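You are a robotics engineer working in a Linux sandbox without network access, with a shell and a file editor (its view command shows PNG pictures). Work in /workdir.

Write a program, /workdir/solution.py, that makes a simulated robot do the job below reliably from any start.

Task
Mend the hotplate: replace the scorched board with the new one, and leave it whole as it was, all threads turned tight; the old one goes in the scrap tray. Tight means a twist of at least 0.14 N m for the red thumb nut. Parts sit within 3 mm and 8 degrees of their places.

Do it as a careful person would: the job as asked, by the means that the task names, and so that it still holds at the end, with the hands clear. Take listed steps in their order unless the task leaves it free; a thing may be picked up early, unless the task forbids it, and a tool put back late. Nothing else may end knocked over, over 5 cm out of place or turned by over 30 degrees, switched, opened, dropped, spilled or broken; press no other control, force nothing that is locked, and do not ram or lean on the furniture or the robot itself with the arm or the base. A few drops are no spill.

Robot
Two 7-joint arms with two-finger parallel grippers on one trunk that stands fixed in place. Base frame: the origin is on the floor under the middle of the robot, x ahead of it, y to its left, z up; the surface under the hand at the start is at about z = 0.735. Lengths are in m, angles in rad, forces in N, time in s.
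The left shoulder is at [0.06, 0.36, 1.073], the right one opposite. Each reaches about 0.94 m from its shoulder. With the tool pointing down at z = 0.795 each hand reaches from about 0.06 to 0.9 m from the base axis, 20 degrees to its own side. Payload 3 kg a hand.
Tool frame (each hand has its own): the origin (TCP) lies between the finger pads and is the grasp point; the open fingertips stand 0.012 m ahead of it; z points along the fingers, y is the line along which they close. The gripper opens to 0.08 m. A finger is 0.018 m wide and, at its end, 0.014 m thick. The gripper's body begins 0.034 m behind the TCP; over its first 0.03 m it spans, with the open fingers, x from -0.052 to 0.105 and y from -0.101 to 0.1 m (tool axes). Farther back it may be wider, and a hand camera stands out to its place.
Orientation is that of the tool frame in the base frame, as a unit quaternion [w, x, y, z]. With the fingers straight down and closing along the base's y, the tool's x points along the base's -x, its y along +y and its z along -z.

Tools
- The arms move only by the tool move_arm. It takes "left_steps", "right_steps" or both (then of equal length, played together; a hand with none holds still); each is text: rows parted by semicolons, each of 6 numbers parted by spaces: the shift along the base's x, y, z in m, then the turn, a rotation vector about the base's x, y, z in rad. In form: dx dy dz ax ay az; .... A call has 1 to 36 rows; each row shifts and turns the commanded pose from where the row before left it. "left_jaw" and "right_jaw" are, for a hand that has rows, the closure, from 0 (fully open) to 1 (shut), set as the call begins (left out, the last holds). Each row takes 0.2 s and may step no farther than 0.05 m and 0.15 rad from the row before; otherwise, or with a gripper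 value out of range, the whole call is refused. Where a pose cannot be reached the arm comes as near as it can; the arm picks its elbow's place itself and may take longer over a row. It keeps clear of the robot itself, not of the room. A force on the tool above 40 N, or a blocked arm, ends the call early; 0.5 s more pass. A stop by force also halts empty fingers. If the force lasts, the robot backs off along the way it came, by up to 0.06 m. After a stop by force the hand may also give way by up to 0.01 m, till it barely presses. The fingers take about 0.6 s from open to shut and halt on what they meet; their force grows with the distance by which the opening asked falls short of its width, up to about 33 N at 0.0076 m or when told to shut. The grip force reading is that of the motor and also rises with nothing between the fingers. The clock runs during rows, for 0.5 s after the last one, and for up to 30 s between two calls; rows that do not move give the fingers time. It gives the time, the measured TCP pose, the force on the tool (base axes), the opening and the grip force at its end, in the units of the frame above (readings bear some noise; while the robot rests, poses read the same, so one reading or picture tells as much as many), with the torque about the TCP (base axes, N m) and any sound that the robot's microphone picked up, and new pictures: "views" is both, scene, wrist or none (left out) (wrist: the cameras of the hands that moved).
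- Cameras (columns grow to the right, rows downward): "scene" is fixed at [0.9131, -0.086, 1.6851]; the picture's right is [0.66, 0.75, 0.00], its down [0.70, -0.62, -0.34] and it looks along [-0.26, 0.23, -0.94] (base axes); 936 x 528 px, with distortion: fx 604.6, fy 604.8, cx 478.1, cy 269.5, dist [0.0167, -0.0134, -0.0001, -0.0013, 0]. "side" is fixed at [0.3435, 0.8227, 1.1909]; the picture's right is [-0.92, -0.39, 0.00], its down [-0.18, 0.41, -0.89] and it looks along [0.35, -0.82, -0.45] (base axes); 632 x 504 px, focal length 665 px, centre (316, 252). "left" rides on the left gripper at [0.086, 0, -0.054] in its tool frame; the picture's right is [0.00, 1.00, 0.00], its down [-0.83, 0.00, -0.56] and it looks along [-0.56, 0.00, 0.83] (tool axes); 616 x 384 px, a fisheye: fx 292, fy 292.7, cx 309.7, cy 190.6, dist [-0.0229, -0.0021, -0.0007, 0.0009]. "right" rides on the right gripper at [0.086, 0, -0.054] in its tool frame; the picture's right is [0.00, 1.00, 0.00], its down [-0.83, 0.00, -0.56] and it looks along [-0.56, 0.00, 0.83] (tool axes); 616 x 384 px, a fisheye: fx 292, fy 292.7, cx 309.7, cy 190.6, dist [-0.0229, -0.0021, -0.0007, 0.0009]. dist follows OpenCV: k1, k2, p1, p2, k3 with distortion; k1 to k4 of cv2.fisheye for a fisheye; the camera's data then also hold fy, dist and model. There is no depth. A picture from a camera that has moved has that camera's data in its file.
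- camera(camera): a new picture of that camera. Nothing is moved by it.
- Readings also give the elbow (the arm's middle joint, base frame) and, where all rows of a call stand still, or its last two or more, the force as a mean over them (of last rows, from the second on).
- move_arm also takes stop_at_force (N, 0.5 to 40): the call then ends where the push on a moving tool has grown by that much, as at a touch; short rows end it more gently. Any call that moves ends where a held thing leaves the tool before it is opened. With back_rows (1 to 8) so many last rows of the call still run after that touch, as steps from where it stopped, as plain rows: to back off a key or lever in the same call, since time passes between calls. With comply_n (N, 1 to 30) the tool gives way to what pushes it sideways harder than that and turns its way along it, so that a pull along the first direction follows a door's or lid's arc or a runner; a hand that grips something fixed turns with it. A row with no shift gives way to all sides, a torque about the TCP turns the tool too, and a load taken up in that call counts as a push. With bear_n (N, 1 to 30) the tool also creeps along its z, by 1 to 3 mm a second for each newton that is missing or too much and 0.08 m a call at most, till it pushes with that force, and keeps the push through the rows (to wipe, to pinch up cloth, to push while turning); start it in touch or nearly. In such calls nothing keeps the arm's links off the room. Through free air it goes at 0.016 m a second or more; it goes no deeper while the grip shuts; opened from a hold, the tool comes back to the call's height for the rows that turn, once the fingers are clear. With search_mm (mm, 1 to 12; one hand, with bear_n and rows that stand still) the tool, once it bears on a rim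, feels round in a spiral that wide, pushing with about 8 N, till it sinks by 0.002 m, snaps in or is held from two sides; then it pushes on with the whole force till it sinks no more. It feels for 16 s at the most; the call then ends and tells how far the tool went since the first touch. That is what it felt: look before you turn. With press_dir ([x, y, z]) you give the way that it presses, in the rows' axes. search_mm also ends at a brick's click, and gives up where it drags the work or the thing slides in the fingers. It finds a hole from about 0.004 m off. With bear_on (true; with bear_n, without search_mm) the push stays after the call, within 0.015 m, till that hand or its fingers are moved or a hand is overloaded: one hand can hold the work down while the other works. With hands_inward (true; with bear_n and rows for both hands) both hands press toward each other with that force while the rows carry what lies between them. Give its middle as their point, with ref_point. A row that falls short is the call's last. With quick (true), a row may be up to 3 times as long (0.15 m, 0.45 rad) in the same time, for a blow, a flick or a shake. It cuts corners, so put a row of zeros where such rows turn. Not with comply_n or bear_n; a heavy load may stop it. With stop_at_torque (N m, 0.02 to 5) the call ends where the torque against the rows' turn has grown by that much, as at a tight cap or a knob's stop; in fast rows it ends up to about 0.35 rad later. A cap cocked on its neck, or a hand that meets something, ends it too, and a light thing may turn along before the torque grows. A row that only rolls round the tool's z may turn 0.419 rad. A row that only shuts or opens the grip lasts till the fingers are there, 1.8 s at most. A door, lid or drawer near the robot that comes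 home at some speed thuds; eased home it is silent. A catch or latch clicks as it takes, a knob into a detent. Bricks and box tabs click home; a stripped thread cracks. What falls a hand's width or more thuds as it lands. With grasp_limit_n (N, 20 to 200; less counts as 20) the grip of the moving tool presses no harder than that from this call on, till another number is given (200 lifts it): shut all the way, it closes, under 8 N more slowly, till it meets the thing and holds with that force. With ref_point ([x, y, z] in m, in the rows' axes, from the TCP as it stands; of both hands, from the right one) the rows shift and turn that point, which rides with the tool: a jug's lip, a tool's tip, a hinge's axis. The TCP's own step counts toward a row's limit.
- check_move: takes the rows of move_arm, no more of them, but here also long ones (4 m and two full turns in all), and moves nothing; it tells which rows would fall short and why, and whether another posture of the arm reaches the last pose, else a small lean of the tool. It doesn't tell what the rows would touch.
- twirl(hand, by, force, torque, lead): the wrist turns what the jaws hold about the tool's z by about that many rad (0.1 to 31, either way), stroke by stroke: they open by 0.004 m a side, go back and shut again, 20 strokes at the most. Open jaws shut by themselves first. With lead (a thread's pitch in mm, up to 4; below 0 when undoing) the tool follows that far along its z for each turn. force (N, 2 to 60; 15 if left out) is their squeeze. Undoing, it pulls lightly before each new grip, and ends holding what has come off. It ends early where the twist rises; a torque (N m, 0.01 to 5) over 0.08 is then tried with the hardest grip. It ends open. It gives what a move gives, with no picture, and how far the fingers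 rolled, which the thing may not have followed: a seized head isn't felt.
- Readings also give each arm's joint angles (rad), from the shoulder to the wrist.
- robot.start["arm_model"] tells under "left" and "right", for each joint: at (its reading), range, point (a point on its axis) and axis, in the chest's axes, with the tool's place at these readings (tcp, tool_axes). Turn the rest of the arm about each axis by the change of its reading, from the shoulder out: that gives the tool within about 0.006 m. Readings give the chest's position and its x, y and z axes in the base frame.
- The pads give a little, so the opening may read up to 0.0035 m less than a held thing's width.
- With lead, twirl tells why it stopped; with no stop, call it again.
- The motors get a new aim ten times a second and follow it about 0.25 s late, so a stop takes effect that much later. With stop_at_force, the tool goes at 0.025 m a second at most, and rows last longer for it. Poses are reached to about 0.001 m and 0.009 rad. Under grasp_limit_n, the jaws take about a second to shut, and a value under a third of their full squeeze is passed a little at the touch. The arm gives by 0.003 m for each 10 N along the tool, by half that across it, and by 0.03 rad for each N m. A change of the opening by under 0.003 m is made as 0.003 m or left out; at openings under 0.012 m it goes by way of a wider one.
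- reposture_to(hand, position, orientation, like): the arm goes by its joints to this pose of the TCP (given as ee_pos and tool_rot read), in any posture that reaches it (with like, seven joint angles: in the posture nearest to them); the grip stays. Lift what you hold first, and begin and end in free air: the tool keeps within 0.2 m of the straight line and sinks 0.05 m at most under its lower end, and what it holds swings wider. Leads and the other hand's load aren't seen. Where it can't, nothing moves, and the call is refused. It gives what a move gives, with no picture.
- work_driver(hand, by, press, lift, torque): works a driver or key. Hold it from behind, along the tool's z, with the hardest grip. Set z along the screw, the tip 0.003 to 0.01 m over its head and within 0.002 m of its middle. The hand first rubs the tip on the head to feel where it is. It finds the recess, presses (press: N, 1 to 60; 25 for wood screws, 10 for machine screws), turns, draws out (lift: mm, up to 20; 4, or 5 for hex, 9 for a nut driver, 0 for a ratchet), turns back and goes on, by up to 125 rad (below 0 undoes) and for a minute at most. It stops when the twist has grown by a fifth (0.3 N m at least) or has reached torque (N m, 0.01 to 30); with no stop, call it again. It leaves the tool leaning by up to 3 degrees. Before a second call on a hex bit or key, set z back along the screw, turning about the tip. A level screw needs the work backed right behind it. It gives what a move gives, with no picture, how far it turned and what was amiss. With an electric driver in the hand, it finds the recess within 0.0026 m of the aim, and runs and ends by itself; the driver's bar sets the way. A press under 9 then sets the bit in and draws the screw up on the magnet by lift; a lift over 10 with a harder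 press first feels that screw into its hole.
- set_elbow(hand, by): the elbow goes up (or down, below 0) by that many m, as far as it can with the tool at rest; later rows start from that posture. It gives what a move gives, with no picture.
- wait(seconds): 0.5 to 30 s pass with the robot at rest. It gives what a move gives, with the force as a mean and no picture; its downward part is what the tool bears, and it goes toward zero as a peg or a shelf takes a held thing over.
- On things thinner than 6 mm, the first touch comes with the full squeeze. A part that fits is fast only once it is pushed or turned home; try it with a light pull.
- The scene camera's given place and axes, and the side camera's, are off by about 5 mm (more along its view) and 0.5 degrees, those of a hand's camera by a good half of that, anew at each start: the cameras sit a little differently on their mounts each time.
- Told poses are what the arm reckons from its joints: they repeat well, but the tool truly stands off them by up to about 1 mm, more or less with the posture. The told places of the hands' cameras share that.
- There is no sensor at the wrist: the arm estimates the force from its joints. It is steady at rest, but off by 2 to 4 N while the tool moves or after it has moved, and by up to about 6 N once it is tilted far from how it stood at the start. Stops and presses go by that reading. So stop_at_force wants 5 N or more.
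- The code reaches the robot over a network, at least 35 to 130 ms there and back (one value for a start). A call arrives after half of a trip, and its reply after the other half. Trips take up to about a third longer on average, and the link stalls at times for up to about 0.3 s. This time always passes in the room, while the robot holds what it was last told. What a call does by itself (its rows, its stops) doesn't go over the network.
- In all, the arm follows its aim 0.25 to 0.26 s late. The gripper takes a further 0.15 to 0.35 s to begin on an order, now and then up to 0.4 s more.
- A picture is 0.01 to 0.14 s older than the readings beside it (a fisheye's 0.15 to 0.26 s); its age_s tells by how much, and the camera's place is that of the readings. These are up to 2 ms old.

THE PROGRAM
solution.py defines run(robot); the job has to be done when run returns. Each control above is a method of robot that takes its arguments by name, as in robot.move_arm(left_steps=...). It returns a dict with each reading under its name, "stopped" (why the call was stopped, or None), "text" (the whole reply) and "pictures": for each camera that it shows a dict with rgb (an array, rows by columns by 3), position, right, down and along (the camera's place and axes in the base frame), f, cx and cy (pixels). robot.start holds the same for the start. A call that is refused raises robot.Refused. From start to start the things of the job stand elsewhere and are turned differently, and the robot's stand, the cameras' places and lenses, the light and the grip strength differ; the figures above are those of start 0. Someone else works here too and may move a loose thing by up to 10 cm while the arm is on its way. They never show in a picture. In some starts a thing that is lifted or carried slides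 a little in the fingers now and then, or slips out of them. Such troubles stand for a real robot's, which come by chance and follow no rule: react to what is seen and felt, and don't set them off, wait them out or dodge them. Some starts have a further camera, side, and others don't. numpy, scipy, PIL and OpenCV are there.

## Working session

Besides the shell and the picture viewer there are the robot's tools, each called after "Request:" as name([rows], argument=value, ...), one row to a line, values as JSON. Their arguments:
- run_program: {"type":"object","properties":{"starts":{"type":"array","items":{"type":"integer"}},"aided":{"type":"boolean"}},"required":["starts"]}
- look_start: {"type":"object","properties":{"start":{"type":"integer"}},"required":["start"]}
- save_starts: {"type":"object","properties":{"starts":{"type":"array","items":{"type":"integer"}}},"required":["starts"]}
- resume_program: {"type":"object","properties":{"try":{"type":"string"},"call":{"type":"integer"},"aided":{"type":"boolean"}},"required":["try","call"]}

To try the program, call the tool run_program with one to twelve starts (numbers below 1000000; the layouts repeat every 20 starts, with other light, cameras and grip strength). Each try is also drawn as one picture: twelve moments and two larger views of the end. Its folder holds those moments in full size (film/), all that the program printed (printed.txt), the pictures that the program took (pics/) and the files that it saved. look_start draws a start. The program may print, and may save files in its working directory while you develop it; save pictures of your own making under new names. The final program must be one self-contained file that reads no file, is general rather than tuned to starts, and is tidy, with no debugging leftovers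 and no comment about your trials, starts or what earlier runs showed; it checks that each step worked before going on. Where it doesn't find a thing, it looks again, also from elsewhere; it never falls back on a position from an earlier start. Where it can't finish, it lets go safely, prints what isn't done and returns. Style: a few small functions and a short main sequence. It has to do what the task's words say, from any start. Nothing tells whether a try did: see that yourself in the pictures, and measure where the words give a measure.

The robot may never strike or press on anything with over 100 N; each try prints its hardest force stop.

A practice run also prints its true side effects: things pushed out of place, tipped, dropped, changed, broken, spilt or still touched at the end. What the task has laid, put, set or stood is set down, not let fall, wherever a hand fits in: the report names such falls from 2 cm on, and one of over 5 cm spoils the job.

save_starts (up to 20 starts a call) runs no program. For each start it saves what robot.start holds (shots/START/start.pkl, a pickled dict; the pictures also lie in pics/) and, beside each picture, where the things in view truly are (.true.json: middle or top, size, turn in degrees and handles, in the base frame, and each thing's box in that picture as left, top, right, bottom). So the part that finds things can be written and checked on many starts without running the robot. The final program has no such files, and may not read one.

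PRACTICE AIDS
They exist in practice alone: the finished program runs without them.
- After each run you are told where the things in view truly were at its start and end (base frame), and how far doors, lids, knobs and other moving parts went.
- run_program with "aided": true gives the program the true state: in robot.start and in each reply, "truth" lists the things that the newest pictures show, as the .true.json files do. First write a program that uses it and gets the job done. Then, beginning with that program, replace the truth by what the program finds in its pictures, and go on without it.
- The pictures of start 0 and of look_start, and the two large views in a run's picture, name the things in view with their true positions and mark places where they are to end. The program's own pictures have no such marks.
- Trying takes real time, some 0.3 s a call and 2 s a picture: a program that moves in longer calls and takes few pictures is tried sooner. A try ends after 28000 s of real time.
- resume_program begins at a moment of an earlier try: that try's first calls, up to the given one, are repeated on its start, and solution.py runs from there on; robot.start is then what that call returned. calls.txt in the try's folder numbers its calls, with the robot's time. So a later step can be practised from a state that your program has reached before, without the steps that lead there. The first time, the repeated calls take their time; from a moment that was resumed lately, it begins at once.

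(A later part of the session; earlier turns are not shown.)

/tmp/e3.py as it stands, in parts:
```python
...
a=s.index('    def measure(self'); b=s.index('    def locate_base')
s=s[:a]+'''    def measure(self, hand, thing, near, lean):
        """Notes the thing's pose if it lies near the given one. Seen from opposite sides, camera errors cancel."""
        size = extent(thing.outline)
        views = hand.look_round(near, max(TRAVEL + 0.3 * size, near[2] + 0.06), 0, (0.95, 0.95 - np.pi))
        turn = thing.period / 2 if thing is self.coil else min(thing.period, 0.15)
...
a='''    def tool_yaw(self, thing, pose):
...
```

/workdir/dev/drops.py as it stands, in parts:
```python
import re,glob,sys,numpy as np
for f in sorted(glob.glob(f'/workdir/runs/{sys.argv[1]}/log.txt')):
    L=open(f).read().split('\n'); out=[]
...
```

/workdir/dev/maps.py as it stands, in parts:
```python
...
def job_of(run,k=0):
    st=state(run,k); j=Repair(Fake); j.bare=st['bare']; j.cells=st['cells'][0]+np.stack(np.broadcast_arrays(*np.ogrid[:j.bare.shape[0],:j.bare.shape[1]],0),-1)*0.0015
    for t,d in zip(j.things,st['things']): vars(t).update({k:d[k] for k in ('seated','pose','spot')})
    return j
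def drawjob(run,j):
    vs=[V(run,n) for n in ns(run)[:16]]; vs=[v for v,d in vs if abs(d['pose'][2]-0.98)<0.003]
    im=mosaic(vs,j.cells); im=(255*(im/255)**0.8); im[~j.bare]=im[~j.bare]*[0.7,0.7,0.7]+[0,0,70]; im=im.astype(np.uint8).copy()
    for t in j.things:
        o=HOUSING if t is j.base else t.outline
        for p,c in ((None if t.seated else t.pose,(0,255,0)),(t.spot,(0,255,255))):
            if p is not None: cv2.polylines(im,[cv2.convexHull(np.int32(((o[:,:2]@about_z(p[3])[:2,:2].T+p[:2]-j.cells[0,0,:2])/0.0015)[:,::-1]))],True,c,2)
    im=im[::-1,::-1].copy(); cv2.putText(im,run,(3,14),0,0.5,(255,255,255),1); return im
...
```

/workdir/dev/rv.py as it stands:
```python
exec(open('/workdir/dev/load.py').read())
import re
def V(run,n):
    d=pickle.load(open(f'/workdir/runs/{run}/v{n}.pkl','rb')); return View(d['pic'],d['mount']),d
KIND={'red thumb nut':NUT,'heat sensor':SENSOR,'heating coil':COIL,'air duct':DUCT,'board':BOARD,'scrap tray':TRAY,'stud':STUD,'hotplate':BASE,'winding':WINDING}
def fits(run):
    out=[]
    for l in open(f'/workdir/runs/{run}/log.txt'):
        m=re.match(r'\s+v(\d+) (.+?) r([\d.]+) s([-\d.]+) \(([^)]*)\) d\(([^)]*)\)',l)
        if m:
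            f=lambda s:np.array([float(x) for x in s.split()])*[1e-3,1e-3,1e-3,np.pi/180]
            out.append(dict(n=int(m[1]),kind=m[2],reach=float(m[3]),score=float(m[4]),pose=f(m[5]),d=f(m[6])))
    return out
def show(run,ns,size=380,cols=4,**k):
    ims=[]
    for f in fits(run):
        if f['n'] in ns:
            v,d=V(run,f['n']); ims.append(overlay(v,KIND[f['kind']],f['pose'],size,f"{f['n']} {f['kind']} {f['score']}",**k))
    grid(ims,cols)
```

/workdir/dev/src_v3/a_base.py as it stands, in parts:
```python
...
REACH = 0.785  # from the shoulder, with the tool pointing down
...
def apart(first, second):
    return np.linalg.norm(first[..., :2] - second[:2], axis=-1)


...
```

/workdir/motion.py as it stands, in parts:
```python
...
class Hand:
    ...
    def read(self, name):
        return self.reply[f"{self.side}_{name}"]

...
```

Request:
run_program(starts=[100,101,102,104,106,107,108,109,110,111,115,116])

```text
start 100: the program ran to its end; ended at 2057 s after 711 calls; force stops 0; side effects: none; picture: runs/023_start100/film.png
truly, at the start (base frame, m): hotplate middle [0.765, 0.15, 0.766], turned -76.0 degrees; new board middle [0.654, 0.382, 0.745], turned -113.0 degrees; air duct middle [0.717, 0.128, 0.756], turned -76.0 degrees; heating coil middle [0.76, 0.168, 0.78], turned -76.0 degrees; heat sensor middle [0.757, 0.18, 0.796], turned -76.0 degrees; red thumb nut middle [0.777, 0.1, 0.784], turned -76.0 degrees; red thumb nut middle [0.816, 0.237, 0.784], turned -76.0 degrees; red thumb nut middle [0.679, 0.202, 0.784], turned -76.0 degrees; scorched board middle [0.726, 0.11, 0.753], turned -76.0 degrees; scrap top [0.715, -0.131, 0.739], turned -98.0 degrees; scrap tray middle [0.715, -0.131, 0.746],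 turned -98.0 degrees; timer knob middle [0.665, -0.426, 0.747], turned -90.0 degrees; contact block middle [0.632, -0.495, 0.753], turned -90.0 degrees; white gear middle [0.745, -0.425, 0.745], turned -90.0 degrees; soldering gun plug middle [0.868, -0.075, 0.773], turned -99.0 degrees
truly, at the end (base frame, m): hotplate middle [0.756, 0.158, 0.766], turned -74.0 degrees; new board middle [0.717, 0.116, 0.753], turned -74.0 degrees; air duct middle [0.707, 0.134, 0.756], turned -72.0 degrees; heating coil middle [0.751, 0.175, 0.78], turned -74.0 degrees; heat sensor middle [0.748, 0.187, 0.796], turned -73.0 degrees; red thumb nut middle [0.77, 0.108, 0.784], turned 27.0 degrees; red thumb nut middle [0.805, 0.245, 0.784], turned -116.0 degrees; red thumb nut middle [0.668, 0.207, 0.784], turned 86.0 degrees; scorched board middle [0.716, -0.13, 0.749], turned 82.0 degrees; scrap top [0.715, -0.131, 0.739], turned -98.0 degrees; contact block middle [0.632, -0.495, 0.753], turned -90.0 degrees; timer knob middle [0.665, -0.426, 0.747], turned -90.0 degrees; switch cam middle [0.64, -0.558, 0.742], turned -90.0 degrees; black box capacitor middle [0.635, 0.62, 0.751], turned -90.0 degrees; blue gear middle [0.7, -0.488, 0.745], turned -90.0 degrees; yellow gear middle [0.708, -0.558, 0.745], turned -90.0 degrees
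truly, parts that move: power strip switch turns from -12 (shut) to 12 (open) degrees: 12 at the start, 12 to 12 on the way, 12 at the end; red clip jaw turns from 0 (shut) to 28 (open) degrees: -0 at the start, -0 to -0 on the way, -0 at the end; long nose pliers handle turns from 0 (shut) to 32 (open) degrees: 0 at the start, 0 to 0 on the way, 0 at the end

start 101: the program ran to its end; ended at 1838 s after 634 calls; force stops 0; side effects: none; picture: runs/023_start101/film.png
truly, at the start (base frame, m): hotplate middle [0.597, 0.086, 0.766], turned -96.0 degrees; new board middle [0.603, 0.334, 0.745], turned -106.0 degrees; air duct middle [0.544, 0.081, 0.756], turned -96.0 degrees; heating coil middle [0.599, 0.105, 0.78], turned -96.0 degrees; heat sensor middle [0.6, 0.116, 0.796], turned -96.0 degrees; red thumb nut middle [0.592, 0.034, 0.784], turned -96.0 degrees; red thumb nut middle [0.675, 0.15, 0.784], turned -96.0 degrees; red thumb nut middle [0.533, 0.164, 0.784], turned -96.0 degrees; scorched board middle [0.546, 0.061, 0.753], turned -96.0 degrees; scrap top [0.597, -0.194, 0.739], turned -107.0 degrees; scrap tray middle [0.597, -0.194, 0.746], turned -107.0 degrees; soldering gun plug middle [0.768, -0.075, 0.773], turned -99.0 degrees; power strip switch middle [0.799, -0.08, 0.765], turned to 12.0 degrees (shut -12.0, open 12.0); soldering gun cord middle [0.829, -0.071, 0.758]; power strip middle [0.847, -0.087, 0.748], turned -99.0 degrees; white gear middle [0.645, -0.425, 0.745], turned -90.0 degrees
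truly, at the end (base frame, m): hotplate middle [0.592, 0.092, 0.766], turned -95.0 degrees; new board middle [0.541, 0.066, 0.753], turned -95.0 degrees; air duct middle [0.539, 0.086, 0.756], turned -95.0 degrees; heating coil middle [0.593, 0.11, 0.78], turned -95.0 degrees; heat sensor middle [0.594, 0.121, 0.796], turned -94.0 degrees; red thumb nut middle [0.587, 0.04, 0.784], turned 88.0 degrees; red thumb nut middle [0.669, 0.156, 0.784], turned 68.0 degrees; red thumb nut middle [0.527, 0.169, 0.784], turned 105.0 degrees; scorched board middle [0.598, -0.194, 0.749], turned -107.0 degrees; scrap top [0.597, -0.194, 0.739], turned -107.0 degrees; contact block middle [0.532, -0.495, 0.753], turned -90.0 degrees; timer knob middle [0.565, -0.426, 0.747], turned -90.0 degrees; switch cam middle [0.54, -0.558, 0.742], turned -90.0 degrees; blue gear middle [0.6, -0.488, 0.745], turned -90.0 degrees; black box capacitor middle [0.535, 0.62, 0.751], turned -90.0 degrees; yellow gear middle [0.608, -0.558, 0.745], turned -90.0 degrees
truly, parts that move: power strip switch turns from -12 (shut) to 12 (open) degrees: 12 at the start, 12 to 12 on the way, 12 at the end

start 102: the program ran to its end; ended at 1862 s after 631 calls; force stops 0; side effects: none; picture: runs/023_start102/film.png
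truly, at the start (base frame, m): hotplate middle [0.675, 0.167, 0.766], turned -87.0 degrees; new board middle [0.65, 0.421, 0.745], turned -1.0 degrees; air duct middle [0.623, 0.155, 0.756], turned -87.0 degrees; heating coil middle [0.674, 0.186, 0.78], turned -87.0 degrees; heat sensor middle [0.673, 0.197, 0.796], turned -87.0 degrees; red thumb nut middle [0.677, 0.115, 0.784], turned -87.0 degrees; red thumb nut middle [0.742, 0.241, 0.784], turned -87.0 degrees; red thumb nut middle [0.601, 0.235, 0.784], turned -87.0 degrees; scorched board middle [0.628, 0.135, 0.753], turned -87.0 degrees; scrap top [0.684, -0.074, 0.739], turned -108.0 degrees; scrap tray middle [0.684, -0.074, 0.746], turned -108.0 degrees; timer knob middle [0.615, -0.376, 0.747], turned -90.0 degrees; white gear middle [0.695, -0.375, 0.745], turned -90.0 degrees; soldering gun plug middle [0.818, -0.025, 0.773], turned -99.0 degrees; contact block middle [0.582, -0.445, 0.753], turned -90.0 degrees; power strip switch middle [0.85, -0.03, 0.765], turned to 12.0 degrees (shut -12.0, open 12.0)
truly, at the end (base frame, m): hotplate middle [0.663, 0.173, 0.766], turned -86.0 degrees; new board middle [0.617, 0.14, 0.753], turned -86.0 degrees; air duct middle [0.612, 0.16, 0.756], turned -86.0 degrees; heating coil middle [0.662, 0.192, 0.78], turned -86.0 degrees; heat sensor middle [0.661, 0.203, 0.796], turned -85.0 degrees; red thumb nut middle [0.666, 0.121, 0.784], turned 79.0 degrees; red thumb nut middle [0.73, 0.248, 0.784], turned 97.0 degrees; red thumb nut middle [0.588, 0.239, 0.784], turned -61.0 degrees; scorched board middle [0.684, -0.074, 0.749], turned -108.0 degrees; scrap top [0.684, -0.074, 0.739], turned -108.0 degrees; contact block middle [0.582, -0.445, 0.753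], turned -90.0 degrees; switch cam middle [0.59, -0.508, 0.742], turned -90.0 degrees; timer knob middle [0.615, -0.376, 0.747], turned -90.0 degrees; blue gear middle [0.65, -0.438, 0.745], turned -90.0 degrees; yellow gear middle [0.658, -0.508, 0.745], turned -90.0 degrees; black box capacitor middle [0.585, 0.67, 0.751], turned -90.0 degrees
truly, parts that move: power strip switch turns from -12 (shut) to 12 (open) degrees: 12 at the start, 12 to 12 on the way, 12 at the end; red clip jaw turns from 0 (shut) to 28 (open) degrees: -0 at the start, -0 to -0 on the way, -0 at the end; long nose pliers handle turns from 0 (shut) to 32 (open) degrees: 0 at the start, 0 to 0 on the way, 0 at the end

start 104: the program ran to its end; ended at 1792 s after 639 calls; force stops 0; side effects: none; picture: runs/023_start104/film.png
truly, at the start (base frame, m): hotplate middle [0.585, 0.212, 0.766], turned -88.0 degrees; new board middle [0.519, 0.451, 0.745], turned 115.0 degrees; air duct middle [0.534, 0.2, 0.756], turned -88.0 degrees; heating coil middle [0.585, 0.23, 0.78], turned -88.0 degrees; heat sensor middle [0.584, 0.242, 0.796], turned -88.0 degrees; red thumb nut middle [0.587, 0.16, 0.784], turned -88.0 degrees; red thumb nut middle [0.654, 0.285, 0.784], turned -88.0 degrees; red thumb nut middle [0.512, 0.28, 0.784], turned -88.0 degrees; scorched board middle [0.539, 0.18, 0.753], turned -88.0 degrees; scrap top [0.535, -0.062, 0.739], turned -58.0 degrees; soldering gun plug middle [0.718, 0.025, 0.773], turned -99.0 degrees; power strip switch middle [0.75, 0.02, 0.765], turned to 12.0 degrees (shut -12.0, open 12.0); soldering gun cord middle [0.779, 0.029, 0.758]; power strip middle [0.797, 0.013, 0.748], turned -99.0 degrees; scrap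 tray middle [0.535, -0.062, 0.746], turned -58.0 degrees; steel wire middle [0.947, -0.05, 0.782], turned -90.0 degrees
truly, at the end (base frame, m): hotplate middle [0.576, 0.219, 0.766], turned -87.0 degrees; new board middle [0.529, 0.187, 0.753], turned -88.0 degrees; air duct middle [0.524, 0.206, 0.756], turned -87.0 degrees; heating coil middle [0.575, 0.237, 0.78], turned -88.0 degrees; heat sensor middle [0.575, 0.249, 0.796], turned -84.0 degrees; red thumb nut middle [0.578, 0.167, 0.784], turned 101.0 degrees; red thumb nut middle [0.644, 0.293, 0.784], turned 131.0 degrees; red thumb nut middle [0.502, 0.287, 0.784], turned 138.0 degrees; scorched board middle [0.536, -0.062, 0.749], turned -58.0 degrees; scrap top [0.535, -0.062, 0.739], turned -58.0 degrees; contact block middle [0.482, -0.395, 0.753], turned -90.0 degrees; switch cam middle [0.49, -0.458, 0.742], turned -90.0 degrees; yellow gear middle [0.558, -0.458, 0.745], turned -90.0 degrees; timer knob middle [0.515, -0.326, 0.747], turned -90.0 degrees; blue gear middle [0.55, -0.388, 0.745], turned -90.0 degrees; spring barrel middle [0.63, -0.458, 0.746], turned -90.0 degrees
truly, parts that move: power strip switch turns from -12 (shut) to 12 (open) degrees: 12 at the start, 12 to 12 on the way, 12 at the end

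start 106: the program ran to its end; ended at 1858 s after 651 calls; force stops 0; side effects: none; picture: runs/023_start106/film.png
truly, at the start (base frame, m): hotplate middle [0.636, 0.13, 0.766], turned -89.0 degrees; new board middle [0.59, 0.438, 0.745], turned 42.0 degrees; air duct middle [0.584, 0.119, 0.756], turned -89.0 degrees; heating coil middle [0.636, 0.148, 0.78], turned -89.0 degrees; heat sensor middle [0.635, 0.16, 0.796], turned -89.0 degrees; red thumb nut middle [0.637, 0.078, 0.784], turned -89.0 degrees; red thumb nut middle [0.705, 0.202, 0.784], turned -89.0 degrees; red thumb nut middle [0.563, 0.199, 0.784], turned -89.0 degrees; scorched board middle [0.589, 0.099, 0.753], turned -89.0 degrees; scrap top [0.688, -0.162, 0.739], turned -78.0 degrees; scrap tray middle [0.688, -0.162, 0.746], turned -78.0 degrees; timer knob middle [0.615, -0.376, 0.747], turned -90.0 degrees; white gear middle [0.695, -0.375, 0.745], turned -90.0 degrees; soldering gun plug middle [0.818, -0.025, 0.773], turned -99.0 degrees; blue gear middle [0.65, -0.438, 0.745], turned -90.0 degrees; contact block middle [0.582, -0.445, 0.753], turned -90.0 degrees
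truly, at the end (base frame, m): hotplate middle [0.627, 0.135, 0.766], turned -89.0 degrees; new board middle [0.58, 0.104, 0.753], turned -89.0 degrees; air duct middle [0.576, 0.124, 0.756], turned -88.0 degrees; heating coil middle [0.627, 0.154, 0.78], turned -89.0 degrees; heat sensor middle [0.627, 0.165, 0.796], turned -88.0 degrees; red thumb nut middle [0.628, 0.083, 0.784], turned 71.0 degrees; red thumb nut middle [0.697, 0.208, 0.784], turned 103.0 degrees; red thumb nut middle [0.555, 0.205, 0.784], turned 106.0 degrees; scorched board middle [0.688, -0.161, 0.749], turned -78.0 degrees; scrap top [0.688, -0.162, 0.739], turned -78.0 degrees; contact block middle [0.582, -0.445, 0.753], turned -90.0 degrees; switch cam middle [0.59, -0.508, 0.742], turned -90.0 degrees; timer knob middle [0.615, -0.376, 0.747], turned -90.0 degrees; blue gear middle [0.65, -0.438, 0.745], turned -90.0 degrees; yellow gear middle [0.658, -0.508, 0.745], turned -90.0 degrees; black box capacitor middle [0.585, 0.67, 0.751], turned -90.0 degrees
truly, parts that move: power strip switch turns from -12 (shut) to 12 (open) degrees: 12 at the start, 12 to 12 on the way, 12 at the end

start 107: the program ran to its end; ended at 1834 s after 651 calls; force stops 0; side effects: none; picture: runs/023_start107/film.png
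truly, at the start (base frame, m): hotplate middle [0.656, 0.129, 0.766], turned -87.0 degrees; new board middle [0.676, 0.356, 0.745], turned 132.0 degrees; air duct middle [0.604, 0.116, 0.756], turned -87.0 degrees; heating coil middle [0.655, 0.147, 0.78], turned -87.0 degrees; heat sensor middle [0.655, 0.159, 0.796], turned -87.0 degrees; red thumb nut middle [0.658, 0.077, 0.784], turned -87.0 degrees; red thumb nut middle [0.724, 0.203, 0.784], turned -87.0 degrees; red thumb nut middle [0.582, 0.196, 0.784], turned -87.0 degrees; scorched board middle [0.609, 0.097, 0.753], turned -87.0 degrees; scrap top [0.674, -0.208, 0.739], turned -120.0 degrees; scrap tray middle [0.674, -0.208, 0.746], turned -120.0 degrees; soldering gun plug middle [0.818, -0.075, 0.773], turned -99.0 degrees; power strip switch middle [0.849, -0.08, 0.765], turned to 12.0 degrees (shut -12.0, open 12.0); timer knob middle [0.615, -0.426, 0.747], turned -90.0 degrees; white gear middle [0.695, -0.425, 0.745], turned -90.0 degrees; soldering gun cord middle [0.879, -0.071, 0.758]
truly, at the end (base frame, m): hotplate middle [0.645, 0.133, 0.766], turned -87.0 degrees; new board middle [0.598, 0.1, 0.753], turned -86.0 degrees; air duct middle [0.593, 0.119, 0.756], turned -86.0 degrees; heating coil middle [0.644, 0.151, 0.78], turned -87.0 degrees; heat sensor middle [0.643, 0.163, 0.796], turned -85.0 degrees; red thumb nut middle [0.648, 0.081, 0.784], turned 87.0 degrees; red thumb nut middle [0.712, 0.208, 0.784], turned 99.0 degrees; red thumb nut middle [0.57, 0.2, 0.784], turned 112.0 degrees; scorched board middle [0.674, -0.209, 0.749], turned 61.0 degrees; scrap top [0.674, -0.208, 0.739], turned -120.0 degrees; contact block middle [0.582, -0.495, 0.753], turned -90.0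 degrees; timer knob middle [0.615, -0.426, 0.747], turned -90.0 degrees; switch cam middle [0.59, -0.558, 0.742], turned -90.0 degrees; black box capacitor middle [0.585, 0.62, 0.751], turned -90.0 degrees; blue gear middle [0.65, -0.488, 0.745], turned -90.0 degrees; yellow gear middle [0.658, -0.558, 0.745], turned -90.0 degrees
truly, parts that move: power strip switch turns from -12 (shut) to 12 (open) degrees: 12 at the start, 12 to 12 on the way, 12 at the end

start 108: the program ran to its end; ended at 1841 s after 633 calls; force stops 0; side effects: none; picture: runs/023_start108/film.png
truly, at the start (base frame, m): hotplate middle [0.593, 0.151, 0.766], turned -89.0 degrees; new board middle [0.611, 0.39, 0.745], turned 1.0 degrees; air duct middle [0.541, 0.14, 0.756], turned -89.0 degrees; heating coil middle [0.593, 0.169, 0.78], turned -89.0 degrees; heat sensor middle [0.592, 0.181, 0.796], turned -89.0 degrees; red thumb nut middle [0.594, 0.099, 0.784], turned -89.0 degrees; red thumb nut middle [0.663, 0.223, 0.784], turned -89.0 degrees; red thumb nut middle [0.521, 0.221, 0.784], turned -89.0 degrees; scorched board middle [0.545, 0.12, 0.753], turned -89.0 degrees; scrap top [0.591, -0.107, 0.739], turned -110.0 degrees; scrap tray middle [0.591, -0.107, 0.746], turned -110.0 degrees; black box capacitor middle [0.535, 0.62, 0.751], turned -90.0 degrees; soldering gun plug middle [0.768, -0.074, 0.773], turned -99.0 degrees; fuse carrier middle [0.6, 0.65, 0.747], turned -90.0 degrees; small transformer middle [0.665, 0.645, 0.751], turned -90.0 degrees; power strip switch middle [0.8, -0.08, 0.765], turned to 12.0 degrees (shut -12.0, open 12.0)
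truly, at the end (base frame, m): hotplate middle [0.576, 0.162, 0.766], turned -89.0 degrees; new board middle [0.528, 0.131, 0.753], turned -89.0 degrees; air duct middle [0.524, 0.151, 0.756], turned -89.0 degrees; heating coil middle [0.576, 0.181, 0.78], turned -89.0 degrees; heat sensor middle [0.575, 0.192, 0.796], turned -86.0 degrees; red thumb nut middle [0.576, 0.11, 0.784], turned 98.0 degrees; red thumb nut middle [0.646, 0.234, 0.784], turned 121.0 degrees; red thumb nut middle [0.504, 0.232, 0.784], turned 112.0 degrees; scorched board middle [0.591, -0.107, 0.749], turned -110.0 degrees; scrap top [0.591, -0.107, 0.739], turned -110.0 degrees; contact block middle [0.532, -0.495, 0.753], turned -90.0 degrees; timer knob middle [0.565, -0.426, 0.747], turned -90.0 degrees; switch cam middle [0.54, -0.558, 0.742], turned -90.0 degrees; blue gear middle [0.6, -0.488, 0.745], turned -90.0 degrees; black box capacitor middle [0.535, 0.62, 0.751], turned -90.0 degrees; yellow gear middle [0.608, -0.558, 0.745], turned -90.0 degrees
truly, parts that move: power strip switch turns from -12 (shut) to 12 (open) degrees: 12 at the start, 12 to 12 on the way, 12 at the end

start 109: the program ran to its end; ended at 1831 s after 633 calls; force stops 0; side effects: none; picture: runs/023_start109/film.png
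truly, at the start (base frame, m): hotplate middle [0.607, 0.149, 0.766], turned -85.0 degrees; new board middle [0.678, 0.43, 0.745], turned -49.0 degrees; air duct middle [0.556, 0.135, 0.756], turned -85.0 degrees; heating coil middle [0.605, 0.168, 0.78], turned -85.0 degrees; heat sensor middle [0.604, 0.179, 0.796], turned -85.0 degrees; red thumb nut middle [0.611, 0.097, 0.784], turned -85.0 degrees; red thumb nut middle [0.671, 0.226, 0.784], turned -85.0 degrees; red thumb nut middle [0.53, 0.214, 0.784], turned -85.0 degrees; scorched board middle [0.561, 0.115, 0.753], turned -85.0 degrees; scrap top [0.642, -0.113, 0.739], turned -88.0 degrees; scrap tray middle [0.642, -0.113, 0.746], turned -88.0 degrees; timer knob middle [0.565, -0.376, 0.747], turned -90.0 degrees; soldering gun plug middle [0.768, -0.025, 0.773], turned -99.0 degrees; white gear middle [0.645, -0.375, 0.745], turned -90.0 degrees; power strip switch middle [0.8, -0.03, 0.765], turned to 12.0 degrees (shut -12.0, open 12.0); contact block middle [0.532, -0.445, 0.753], turned -90.0 degrees
truly, at the end (base frame, m): hotplate middle [0.596, 0.153, 0.766], turned -84.0 degrees; new board middle [0.552, 0.118, 0.753], turned -84.0 degrees; air duct middle [0.545, 0.137, 0.756], turned -84.0 degrees; heating coil middle [0.594, 0.171, 0.78], turned -84.0 degrees; heat sensor middle [0.593, 0.183, 0.796], turned -82.0 degrees; red thumb nut middle [0.601, 0.101, 0.784], turned 88.0 degrees; red thumb nut middle [0.659, 0.231, 0.784], turned 102.0 degrees; red thumb nut middle [0.518, 0.216, 0.784], turned 112.0 degrees; scorched board middle [0.642, -0.113, 0.749], turned -88.0 degrees; scrap top [0.643, -0.113, 0.739], turned -88.0 degrees; contact block middle [0.532, -0.445, 0.753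], turned -90.0 degrees; switch cam middle [0.54, -0.508, 0.742], turned -90.0 degrees; timer knob middle [0.565, -0.376, 0.747], turned -90.0 degrees; blue gear middle [0.6, -0.438, 0.745], turned -90.0 degrees; yellow gear middle [0.608, -0.508, 0.745], turned -90.0 degrees; black box capacitor middle [0.535, 0.67, 0.751], turned -90.0 degrees
truly, parts that move: power strip switch turns from -12 (shut) to 12 (open) degrees: 12 at the start, 12 to 12 on the way, 12 at the end

start 110: the program ran to its end; ended at 1841 s after 643 calls; force stops 0; side effects: none; picture: runs/023_start110/film.png
truly, at the start (base frame, m): hotplate middle [0.559, 0.154, 0.766], turned -84.0 degrees; new board middle [0.579, 0.408, 0.745], turned 95.0 degrees; air duct middle [0.509, 0.138, 0.756], turned -84.0 degrees; heating coil middle [0.557, 0.172, 0.78], turned -84.0 degrees; heat sensor middle [0.556, 0.184, 0.796], turned -84.0 degrees; red thumb nut middle [0.565, 0.102, 0.784], turned -84.0 degrees; red thumb nut middle [0.623, 0.232, 0.784], turned -84.0 degrees; red thumb nut middle [0.481, 0.217, 0.784], turned -84.0 degrees; scorched board middle [0.515, 0.119, 0.753], turned -84.0 degrees; scrap top [0.538, -0.126, 0.739], turned -73.0 degrees; soldering gun plug middle [0.718, -0.025, 0.773], turned -99.0 degrees; power strip switch middle [0.75, -0.03, 0.765], turned to 12.0 degrees (shut -12.0, open 12.0); scrap tray middle [0.538, -0.126, 0.746], turned -73.0 degrees; soldering gun cord middle [0.779, -0.021, 0.758]; power strip middle [0.797, -0.037, 0.748], turned -99.0 degrees; white gear middle [0.595, -0.375, 0.745], turned -90.0 degrees
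truly, at the end (base frame, m): hotplate middle [0.554, 0.162, 0.766], turned -85.0 degrees; new board middle [0.509, 0.129, 0.753], turned -85.0 degrees; air duct middle [0.504, 0.147, 0.756], turned -85.0 degrees; heating coil middle [0.553, 0.181, 0.78], turned -85.0 degrees; heat sensor middle [0.552, 0.192, 0.796], turned -85.0 degrees; red thumb nut middle [0.559, 0.111, 0.784], turned 82.0 degrees; red thumb nut middle [0.619, 0.239, 0.784], turned 110.0 degrees; red thumb nut middle [0.478, 0.227, 0.784], turned 117.0 degrees; scorched board middle [0.538, -0.126, 0.749], turned -73.0 degrees; scrap top [0.538, -0.126, 0.739], turned -73.0 degrees; contact block middle [0.482, -0.445, 0.753], turned -90.0 degrees; switch cam middle [0.49, -0.508, 0.742], turned -90.0 degrees; timer knob middle [0.515, -0.376, 0.747], turned -90.0 degrees; blue gear middle [0.55, -0.438, 0.745], turned -90.0 degrees; yellow gear middle [0.558, -0.508, 0.745], turned -90.0 degrees; white gear middle [0.595, -0.375, 0.745], turned -90.0 degrees
truly, parts that move: power strip switch turns from -12 (shut) to 12 (open) degrees: 12 at the start, 12 to 12 on the way, 12 at the end

start 111: the program ran to its end; ended at 1864 s after 662 calls; force stops 0; side effects: none; picture: runs/023_start111/film.png
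truly, at the start (base frame, m): hotplate middle [0.582, 0.119, 0.766], turned -91.0 degrees; new board middle [0.609, 0.382, 0.745], turned 70.0 degrees; air duct middle [0.53, 0.11, 0.756], turned -91.0 degrees; heating coil middle [0.583, 0.137, 0.78], turned -91.0 degrees; heat sensor middle [0.583, 0.149, 0.796], turned -91.0 degrees; red thumb nut middle [0.581, 0.067, 0.784], turned -91.0 degrees; red thumb nut middle [0.655, 0.188, 0.784], turned -91.0 degrees; red thumb nut middle [0.513, 0.192, 0.784], turned -91.0 degrees; scorched board middle [0.533, 0.09, 0.753], turned -91.0 degrees; scrap top [0.533, -0.13, 0.739], turned -54.0 degrees; scrap tray middle [0.533, -0.13, 0.746], turned -54.0 degrees; soldering gun plug middle [0.718, -0.075, 0.773], turned -99.0 degrees; power strip switch middle [0.749, -0.08, 0.765], turned to 12.0 degrees (shut -12.0, open 12.0); soldering gun cord middle [0.779, -0.071, 0.758]; power strip middle [0.797, -0.087, 0.748], turned -99.0 degrees
truly, at the end (base frame, m): hotplate middle [0.568, 0.128, 0.766], turned -92.0 degrees; new board middle [0.519, 0.099, 0.753], turned -92.0 degrees; air duct middle [0.515, 0.12, 0.756], turned -92.0 degrees; heating coil middle [0.569, 0.146, 0.78], turned -92.0 degrees; heat sensor middle [0.569, 0.158, 0.796], turned -88.0 degrees; red thumb nut middle [0.567, 0.076, 0.784], turned 92.0 degrees; red thumb nut middle [0.642, 0.197, 0.784], turned 118.0 degrees; red thumb nut middle [0.5, 0.201, 0.784], turned 116.0 degrees; scorched board middle [0.533, -0.13, 0.749], turned -54.0 degrees; scrap top [0.533, -0.13, 0.739], turned -54.0 degrees; contact block middle [0.482, -0.495, 0.753], turned -90.0 degrees; timer knob middle [0.515, -0.426, 0.747], turned -90.0 degrees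; switch cam middle [0.49, -0.558, 0.742], turned -90.0 degrees; blue gear middle [0.55, -0.488, 0.745], turned -90.0 degrees; black box capacitor middle [0.485, 0.62, 0.751], turned -90.0 degrees; yellow gear middle [0.558, -0.558, 0.745], turned -90.0 degrees
truly, parts that move: power strip switch turns from -12 (shut) to 12 (open) degrees: 12 at the start, 12 to 12 on the way, 12 at the end

start 115: the program ran to its end; ended at 1945 s after 679 calls; force stops 0; side effects: none; picture: runs/023_start115/film.png
truly, at the start (base frame, m): hotplate middle [0.775, 0.182, 0.766], turned -79.0 degrees; new board middle [0.82, 0.439, 0.745], turned 9.0 degrees; air duct middle [0.726, 0.162, 0.756], turned -79.0 degrees; heating coil middle [0.772, 0.2, 0.78], turned -79.0 degrees; heat sensor middle [0.77, 0.211, 0.796], turned -79.0 degrees; red thumb nut middle [0.785, 0.131, 0.784], turned -79.0 degrees; red thumb nut middle [0.831, 0.265, 0.784], turned -79.0 degrees; red thumb nut middle [0.692, 0.238, 0.784], turned -79.0 degrees; scorched board middle [0.734, 0.143, 0.753], turned -79.0 degrees; scrap top [0.749, -0.125, 0.739], turned -107.0 degrees; scrap tray middle [0.749, -0.125, 0.746], turned -107.0 degrees; timer knob middle [0.715, -0.376, 0.747], turned -90.0 degrees; soldering gun plug middle [0.918, -0.025, 0.773], turned -99.0 degrees
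truly, at the end (base frame, m): hotplate middle [0.766, 0.185, 0.766], turned -77.0 degrees; new board middle [0.725, 0.144, 0.753], turned -77.0 degrees; air duct middle [0.716, 0.162, 0.756], turned -76.0 degrees; heating coil middle [0.761, 0.203, 0.78], turned -77.0 degrees; heat sensor middle [0.759, 0.214, 0.796], turned -75.0 degrees; red thumb nut middle [0.777, 0.134, 0.784], turned -129.0 degrees; red thumb nut middle [0.819, 0.27, 0.784], turned -111.0 degrees; red thumb nut middle [0.681, 0.238, 0.784], turned 107.0 degrees; scorched board middle [0.747, -0.125, 0.749], turned 73.0 degrees; scrap top [0.749, -0.125, 0.739], turned -107.0 degrees; contact block middle [0.682, -0.445, 0.753], turned -90.0 degrees; switch cam middle [0.69, -0.508, 0.742], turned -90.0 degrees; timer knob middle [0.715, -0.376, 0.747], turned -90.0 degrees; blue gear middle [0.75, -0.438, 0.745], turned -90.0 degrees; black box capacitor middle [0.685, 0.67, 0.751], turned -90.0 degrees; yellow gear middle [0.758, -0.508, 0.745], turned -90.0 degrees
truly, parts that move: power strip switch turns from -12 (shut) to 12 (open) degrees: 12 at the start, 12 to 12 on the way, 12 at the end; red clip jaw turns from 0 (shut) to 28 (open) degrees: -0 at the start, -0 to -0 on the way, -0 at the end

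start 116: the program ran to its end; ended at 904 s after 306 calls; force stops 0; side effects: none; picture: runs/023_start116/film.png
truly, at the start (base frame, m): hotplate middle [0.763, 0.105, 0.766], turned -100.0 degrees; new board middle [0.741, 0.347, 0.745], turned 178.0 degrees; air duct middle [0.71, 0.104, 0.756], turned -100.0 degrees; heating coil middle [0.766, 0.123, 0.78], turned -100.0 degrees; heat sensor middle [0.768, 0.135, 0.796], turned -100.0 degrees; red thumb nut middle [0.754, 0.054, 0.784], turned -100.0 degrees; red thumb nut middle [0.845, 0.163, 0.784], turned -100.0 degrees; red thumb nut middle [0.705, 0.187, 0.784], turned -100.0 degrees; scorched board middle [0.71, 0.083, 0.753], turned -100.0 degrees; scrap top [0.759, -0.161, 0.739], turned -58.0 degrees; scrap tray middle [0.759, -0.161, 0.746], turned -58.0 degrees; timer knob middle [0.715, -0.426, 0.747], turned -90.0 degrees; white gear middle [0.795, -0.425, 0.745], turned -90.0 degrees; contact block middle [0.682, -0.495, 0.753], turned -90.0 degrees; soldering gun plug middle [0.918, -0.074, 0.773], turned -99.0 degrees; blue gear middle [0.75, -0.488, 0.745], turned -90.0 degrees
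truly, at the end (base frame, m): hotplate middle [0.74, 0.115, 0.766], turned -98.0 degrees; new board middle [0.741, 0.347, 0.745], turned 178.0 degrees; air duct middle [0.827, 0.435, 0.746], turned -121.0 degrees; heating coil middle [0.693, 0.464, 0.744], turned -120.0 degrees; heat sensor middle [0.651, 0.354, 0.741], turned -66.0 degrees; red thumb nut middle [0.658, 0.286, 0.741], turned 143.0 degrees; red thumb nut middle [0.841, 0.367, 0.741], turned 90.0 degrees; red thumb nut middle [0.843, 0.312, 0.741], turned 122.0 degrees; scorched board middle [0.688, 0.092, 0.753], turned -98.0 degrees; scrap top [0.759, -0.161, 0.739], turned -58.0 degrees; contact block middle [0.682, -0.495, 0.753], turned -90.0 degrees; switch cam middle [0.69, -0.558, 0.742], turned -90.0 degrees; timer knob middle [0.715, -0.426, 0.747], turned -90.0 degrees; black box capacitor middle [0.685, 0.62, 0.751], turned -90.0 degrees; blue gear middle [0.75, -0.488, 0.745], turned -90.0 degrees
truly, parts that move: power strip switch turns from -12 (shut) to 12 (open) degrees: 12 at the start, 12 to 12 on the way, 12 at the end; long nose pliers handle turns from 0 (shut) to 32 (open) degrees: 0 at the start, 0 to 0 on the way, 0 at the end
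Could not put the scorched board in the scrap tray: no room on the table for the scorched board. Not done: put the scorched board in the scrap tray; fit the new board; fit the air duct; fit the heating coil; fit the thumb nut 3; fit the thumb nut 2; fit the thumb nut 1; fit the heat sensor; leave the hotplate where it stood
```

```bash
cd /workdir; ls runs/023_start116 | grep -v "^v[0-9]\|^state" | tr '\n' ' '; grep -H "TROUBLE" runs/023_*/log.txt | sed 's#runs/##; s#/log.txt##' | uniq -c; grep -c reposture runs/023_*/log.txt | sed 's#runs/023_##; s#/log.txt##' | tr '\n' ' '; grep -v "^     #" runs/023_start116/log.txt | cut -c1-110 | sed -n '10,24p'; grep -A12 "== scrap" runs/023_start116/log.txt | head -14 | cut -c1-110; cat dev/maps.py
```

```text
calls.txt film film.png log.txt pics printed.txt solution.py       1 023_start111:  !! TROUBLE in lower: the heating coil slipped out of the fingers
      7 023_start116:  !! TROUBLE in reserve: no room on the table for the scorched board
start100:0 start101:1 start102:0 start104:1 start106:0 start107:0 start108:1 start109:1 start110:1 start111:2 start115:0 start116:0 == make_room t48 call 44 real 69
    v47,50 heating coil r0.008 s0.46 (767.9 134.6 770.9 -99.7) d(-0.5 0.4 -0.1 0.0)  
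   held (-0.2 0.0 -19.7 -0.0)
    v61,64 hotplate r0.008 s0.74 (743.8 141.9 735.1 -98.4) d(-0.2 0.3 0.1 1.3)  
   spot heating coil (697.9 475.8 735.0 -113.4)
   spot air duct (814.9 432.3 735.0 -120.9)
   spot heat sensor (649.9 354.3 735.0 -98.4)
   spot thumb nut 1 (657.4 286.8 735.0 -98.4)
   spot thumb nut 2 (840.4 367.8 735.0 -98.4)
   spot thumb nut 3 (843.4 313.8 735.0 -98.4)
== park heat sensor t81 call 64 real 117
   spot heat sensor (649.9 354.3 735.0 -98.4)
    v67,70 hotplate r0.008 s0.73 (743.7 141.7 734.9 -98.4) d(-0.1 -0.2 -0.1 -0.0)  
    v73,76 heat sensor r0.008 s0.81 (743.6 142.0 789.4 -98.4) d(-0.2 0.3 0.4 0.0)  
   held (0.1 -0.0 -13.7 0.0)
== scrap t897 call 304 real 1104
== park scorched board t897 call 304 real 1104
  !! TROUBLE in reserve: no room on the table for the scorched board
== scrap t897 call 304 real 1104
== park scorched board t897 call 304 real 1104
  !! TROUBLE in reserve: no room on the table for the scorched board
== scrap t897 call 304 real 1105
== park scorched board t897 call 304 real 1105
  !! TROUBLE in reserve: no room on the table for the scorched board
== scrap t897 call 304 real 1105
== park scorched board t897 call 304 real 1105
  !! TROUBLE in reserve: no room on the table for the scorched board
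== scrap t897 call 304 real 1106
== park scorched board t897 call 304 real 1106
exec(open('/workdir/dev/rv.py').read())
def ns(run): return sorted(int(re.findall(r'v(\d+)',f)[-1]) for f in glob.glob(f'/workdir/runs/{run}/v*.pkl'))
def state(run,k=0):
    fs=sorted(glob.glob(f'/workdir/runs/{run}/state*.pkl'),key=lambda f:int(re.findall(r'state(\d+)',f)[0])); return pickle.load(open(fs[k],'rb'))
def mosaic(views,cells):
    out=np.zeros(cells.shape,np.float32); best=np.full(cells.shape[:2],9.)
    for v in views:
        d=np.where(v.sees(cells),np.linalg.norm(cells-v.origin,axis=-1),9); m=d<best; out[m]=v.colours(cells)[m]; best=np.minimum(best,d)
    return out
def drawmap(run):
    st=state(run,1 if len(glob.glob(f'/workdir/runs/{run}/state*.pkl'))>1 else 0); bare=st['bare']
    cells=st['cells'][0]+np.stack(np.broadcast_arrays(*np.ogrid[:bare.shape[0],:bare.shape[1]],0),-1)*0.0015
    vs=[V(run,n) for n in ns(run)[:16]]; vs=[v for v,d in vs if abs(d['pose'][2]-0.98)<0.003]
    im=mosaic(vs,cells); im=(255*(im/255)**0.8); im[~bare]=im[~bare]*[0.7,0.7,0.7]+[0,0,70]; im=im.astype(np.uint8).copy()
    outl=[HOUSING,TRAY,BOARD,BOARD,SENSOR,NUT,NUT,NUT,COIL,DUCT]
    for t,o in zip(st['things'],outl):
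        for p,c in ((None if t['seated'] else t['pose'],(0,255,0)),(t['spot'],(255,255,0))):
            if p is not None:
                q=(o[:,:2]@about_z(p[3])[:2,:2].T+p[:2]-cells[0,0,:2])/0.0015
                cv2.polylines(im,[cv2.convexHull(np.int32(q[:,::-1]))],True,c,1)
    im=im[::-1,::-1].copy(); cv2.putText(im,run,(3,14),0,0.5,(255,255,255),1); return im
class Fake:
    start={f'{s}_{k}':v for s in ('left','right') for k,v in (('opening',.08),('ee_pos',[.6,0,1]),('tool_rot',[0,0,1,0]),('joint angles',[0]*7))}
def job_of(run,k=0):
    st=state(run,k); j=Repair(Fake); j.bare=st['bare']; j.cells=st['cells'][0]+np.stack(np.broadcast_arrays(*np.ogrid[:j.bare.shape[0],:j.bare.shape[1]],0),-1)*0.0015
    for t,d in zip(j.things,st['things']): vars(t).update({k:d[k] for k in ('seated','pose','spot')})
    return j
def drawjob(run,j):
    vs=[V(run,n) for n in ns(run)[:16]]; vs=[v for v,d in vs if abs(d['pose'][2]-0.98)<0.003]
    im=mosaic(vs,j.cells); im=(255*(im/255)**0.8); im[~j.bare]=im[~j.bare]*[0.7,0.7,0.7]+[0,0,70]; im=im.astype(np.uint8).copy()
    for t in j.things:
        o=HOUSING if t is j.base else t.outline
        for p,c in ((None if t.seated else t.pose,(0,255,0)),(t.spot,(0,255,255))):
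            if p is not None: cv2.polylines(im,[cv2.convexHull(np.int32(((o[:,:2]@about_z(p[3])[:2,:2].T+p[:2]-j.cells[0,0,:2])/0.0015)[:,::-1]))],True,c,2)
    im=im[::-1,::-1].copy(); cv2.putText(im,run,(3,14),0,0.5,(255,255,255),1); return im
def replan(run):
    j=job_of(run); j.drag=lambda s:j.place_base(j.base.pose+np.r_[s[:2],0,0])
    try: j.make_room()
    except Trouble as e: print(run,e)
    return drawjob(run,j)
```

```bash
cd /workdir && cat > /tmp/t4.py <<'EOF'
exec(open('/workdir/dev/maps.py').read())
ims=[]
for run in ('023_start116','023_start100','023_start115'):
    j=job_of(run,-2 if '116' in run else 8)
    print(run,'right to old',apart(j.old.pose,j.right.shoulder),'left to tray',apart(j.tray.pose,j.left.shoulder))
    im=drawjob(run,j); m=(np.abs(apart(j.cells,j.right.shoulder)-REACH)<.001)|(np.abs(apart(j.cells,j.left.shoulder)-REACH)<.001); im[m[::-1,::-1]]=255; ims.append(im)
cv2.imwrite('/workdir/dev/a.png',cv2.resize(np.vstack(ims),None,fx=1.3,fy=1.3)[...,::-1])
import glob
for k in range(20):
    T=json.load(open(glob.glob(f'/workdir/shots/{k}/*scene*.true.json')[0])) if glob.glob(f'/workdir/shots/{k}/*scene*.true.json') else None
EOF
sed -i '1a import json' /tmp/t4.py; python3 /tmp/t4.py; ls shots | tr '\n' ' '; ls shots/0; grep -h "spot scorched" runs/018_*/log.txt runs/023_*/log.txt | uniq | head -20; grep -l "spot scorched" runs/018_*/log.txt runs/023_*/log.txt
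```

```text
023_start116 right to old 0.7850241948386374 left to tray 0.8753016981262072
023_start100 right to old 0.6894071641912607 left to tray 0.8185163988109011
023_start115 right to old 0.7179869983040981 left to tray 0.842157750310003
0 1 10 11 12 13 14 15 16 17 18 19 2 3 4 5 6 7 8 9 pics
start.pkl
   spot scorched board (601.9 207.7 735.0 -75.8)
   spot scorched board (600.4 209.2 735.0 -75.6)
   spot scorched board (652.7 102.6 735.0 -79.0)
   spot scorched board (652.7 98.1 735.0 -78.1)
runs/023_start100/log.txt
runs/023_start115/log.txt
```

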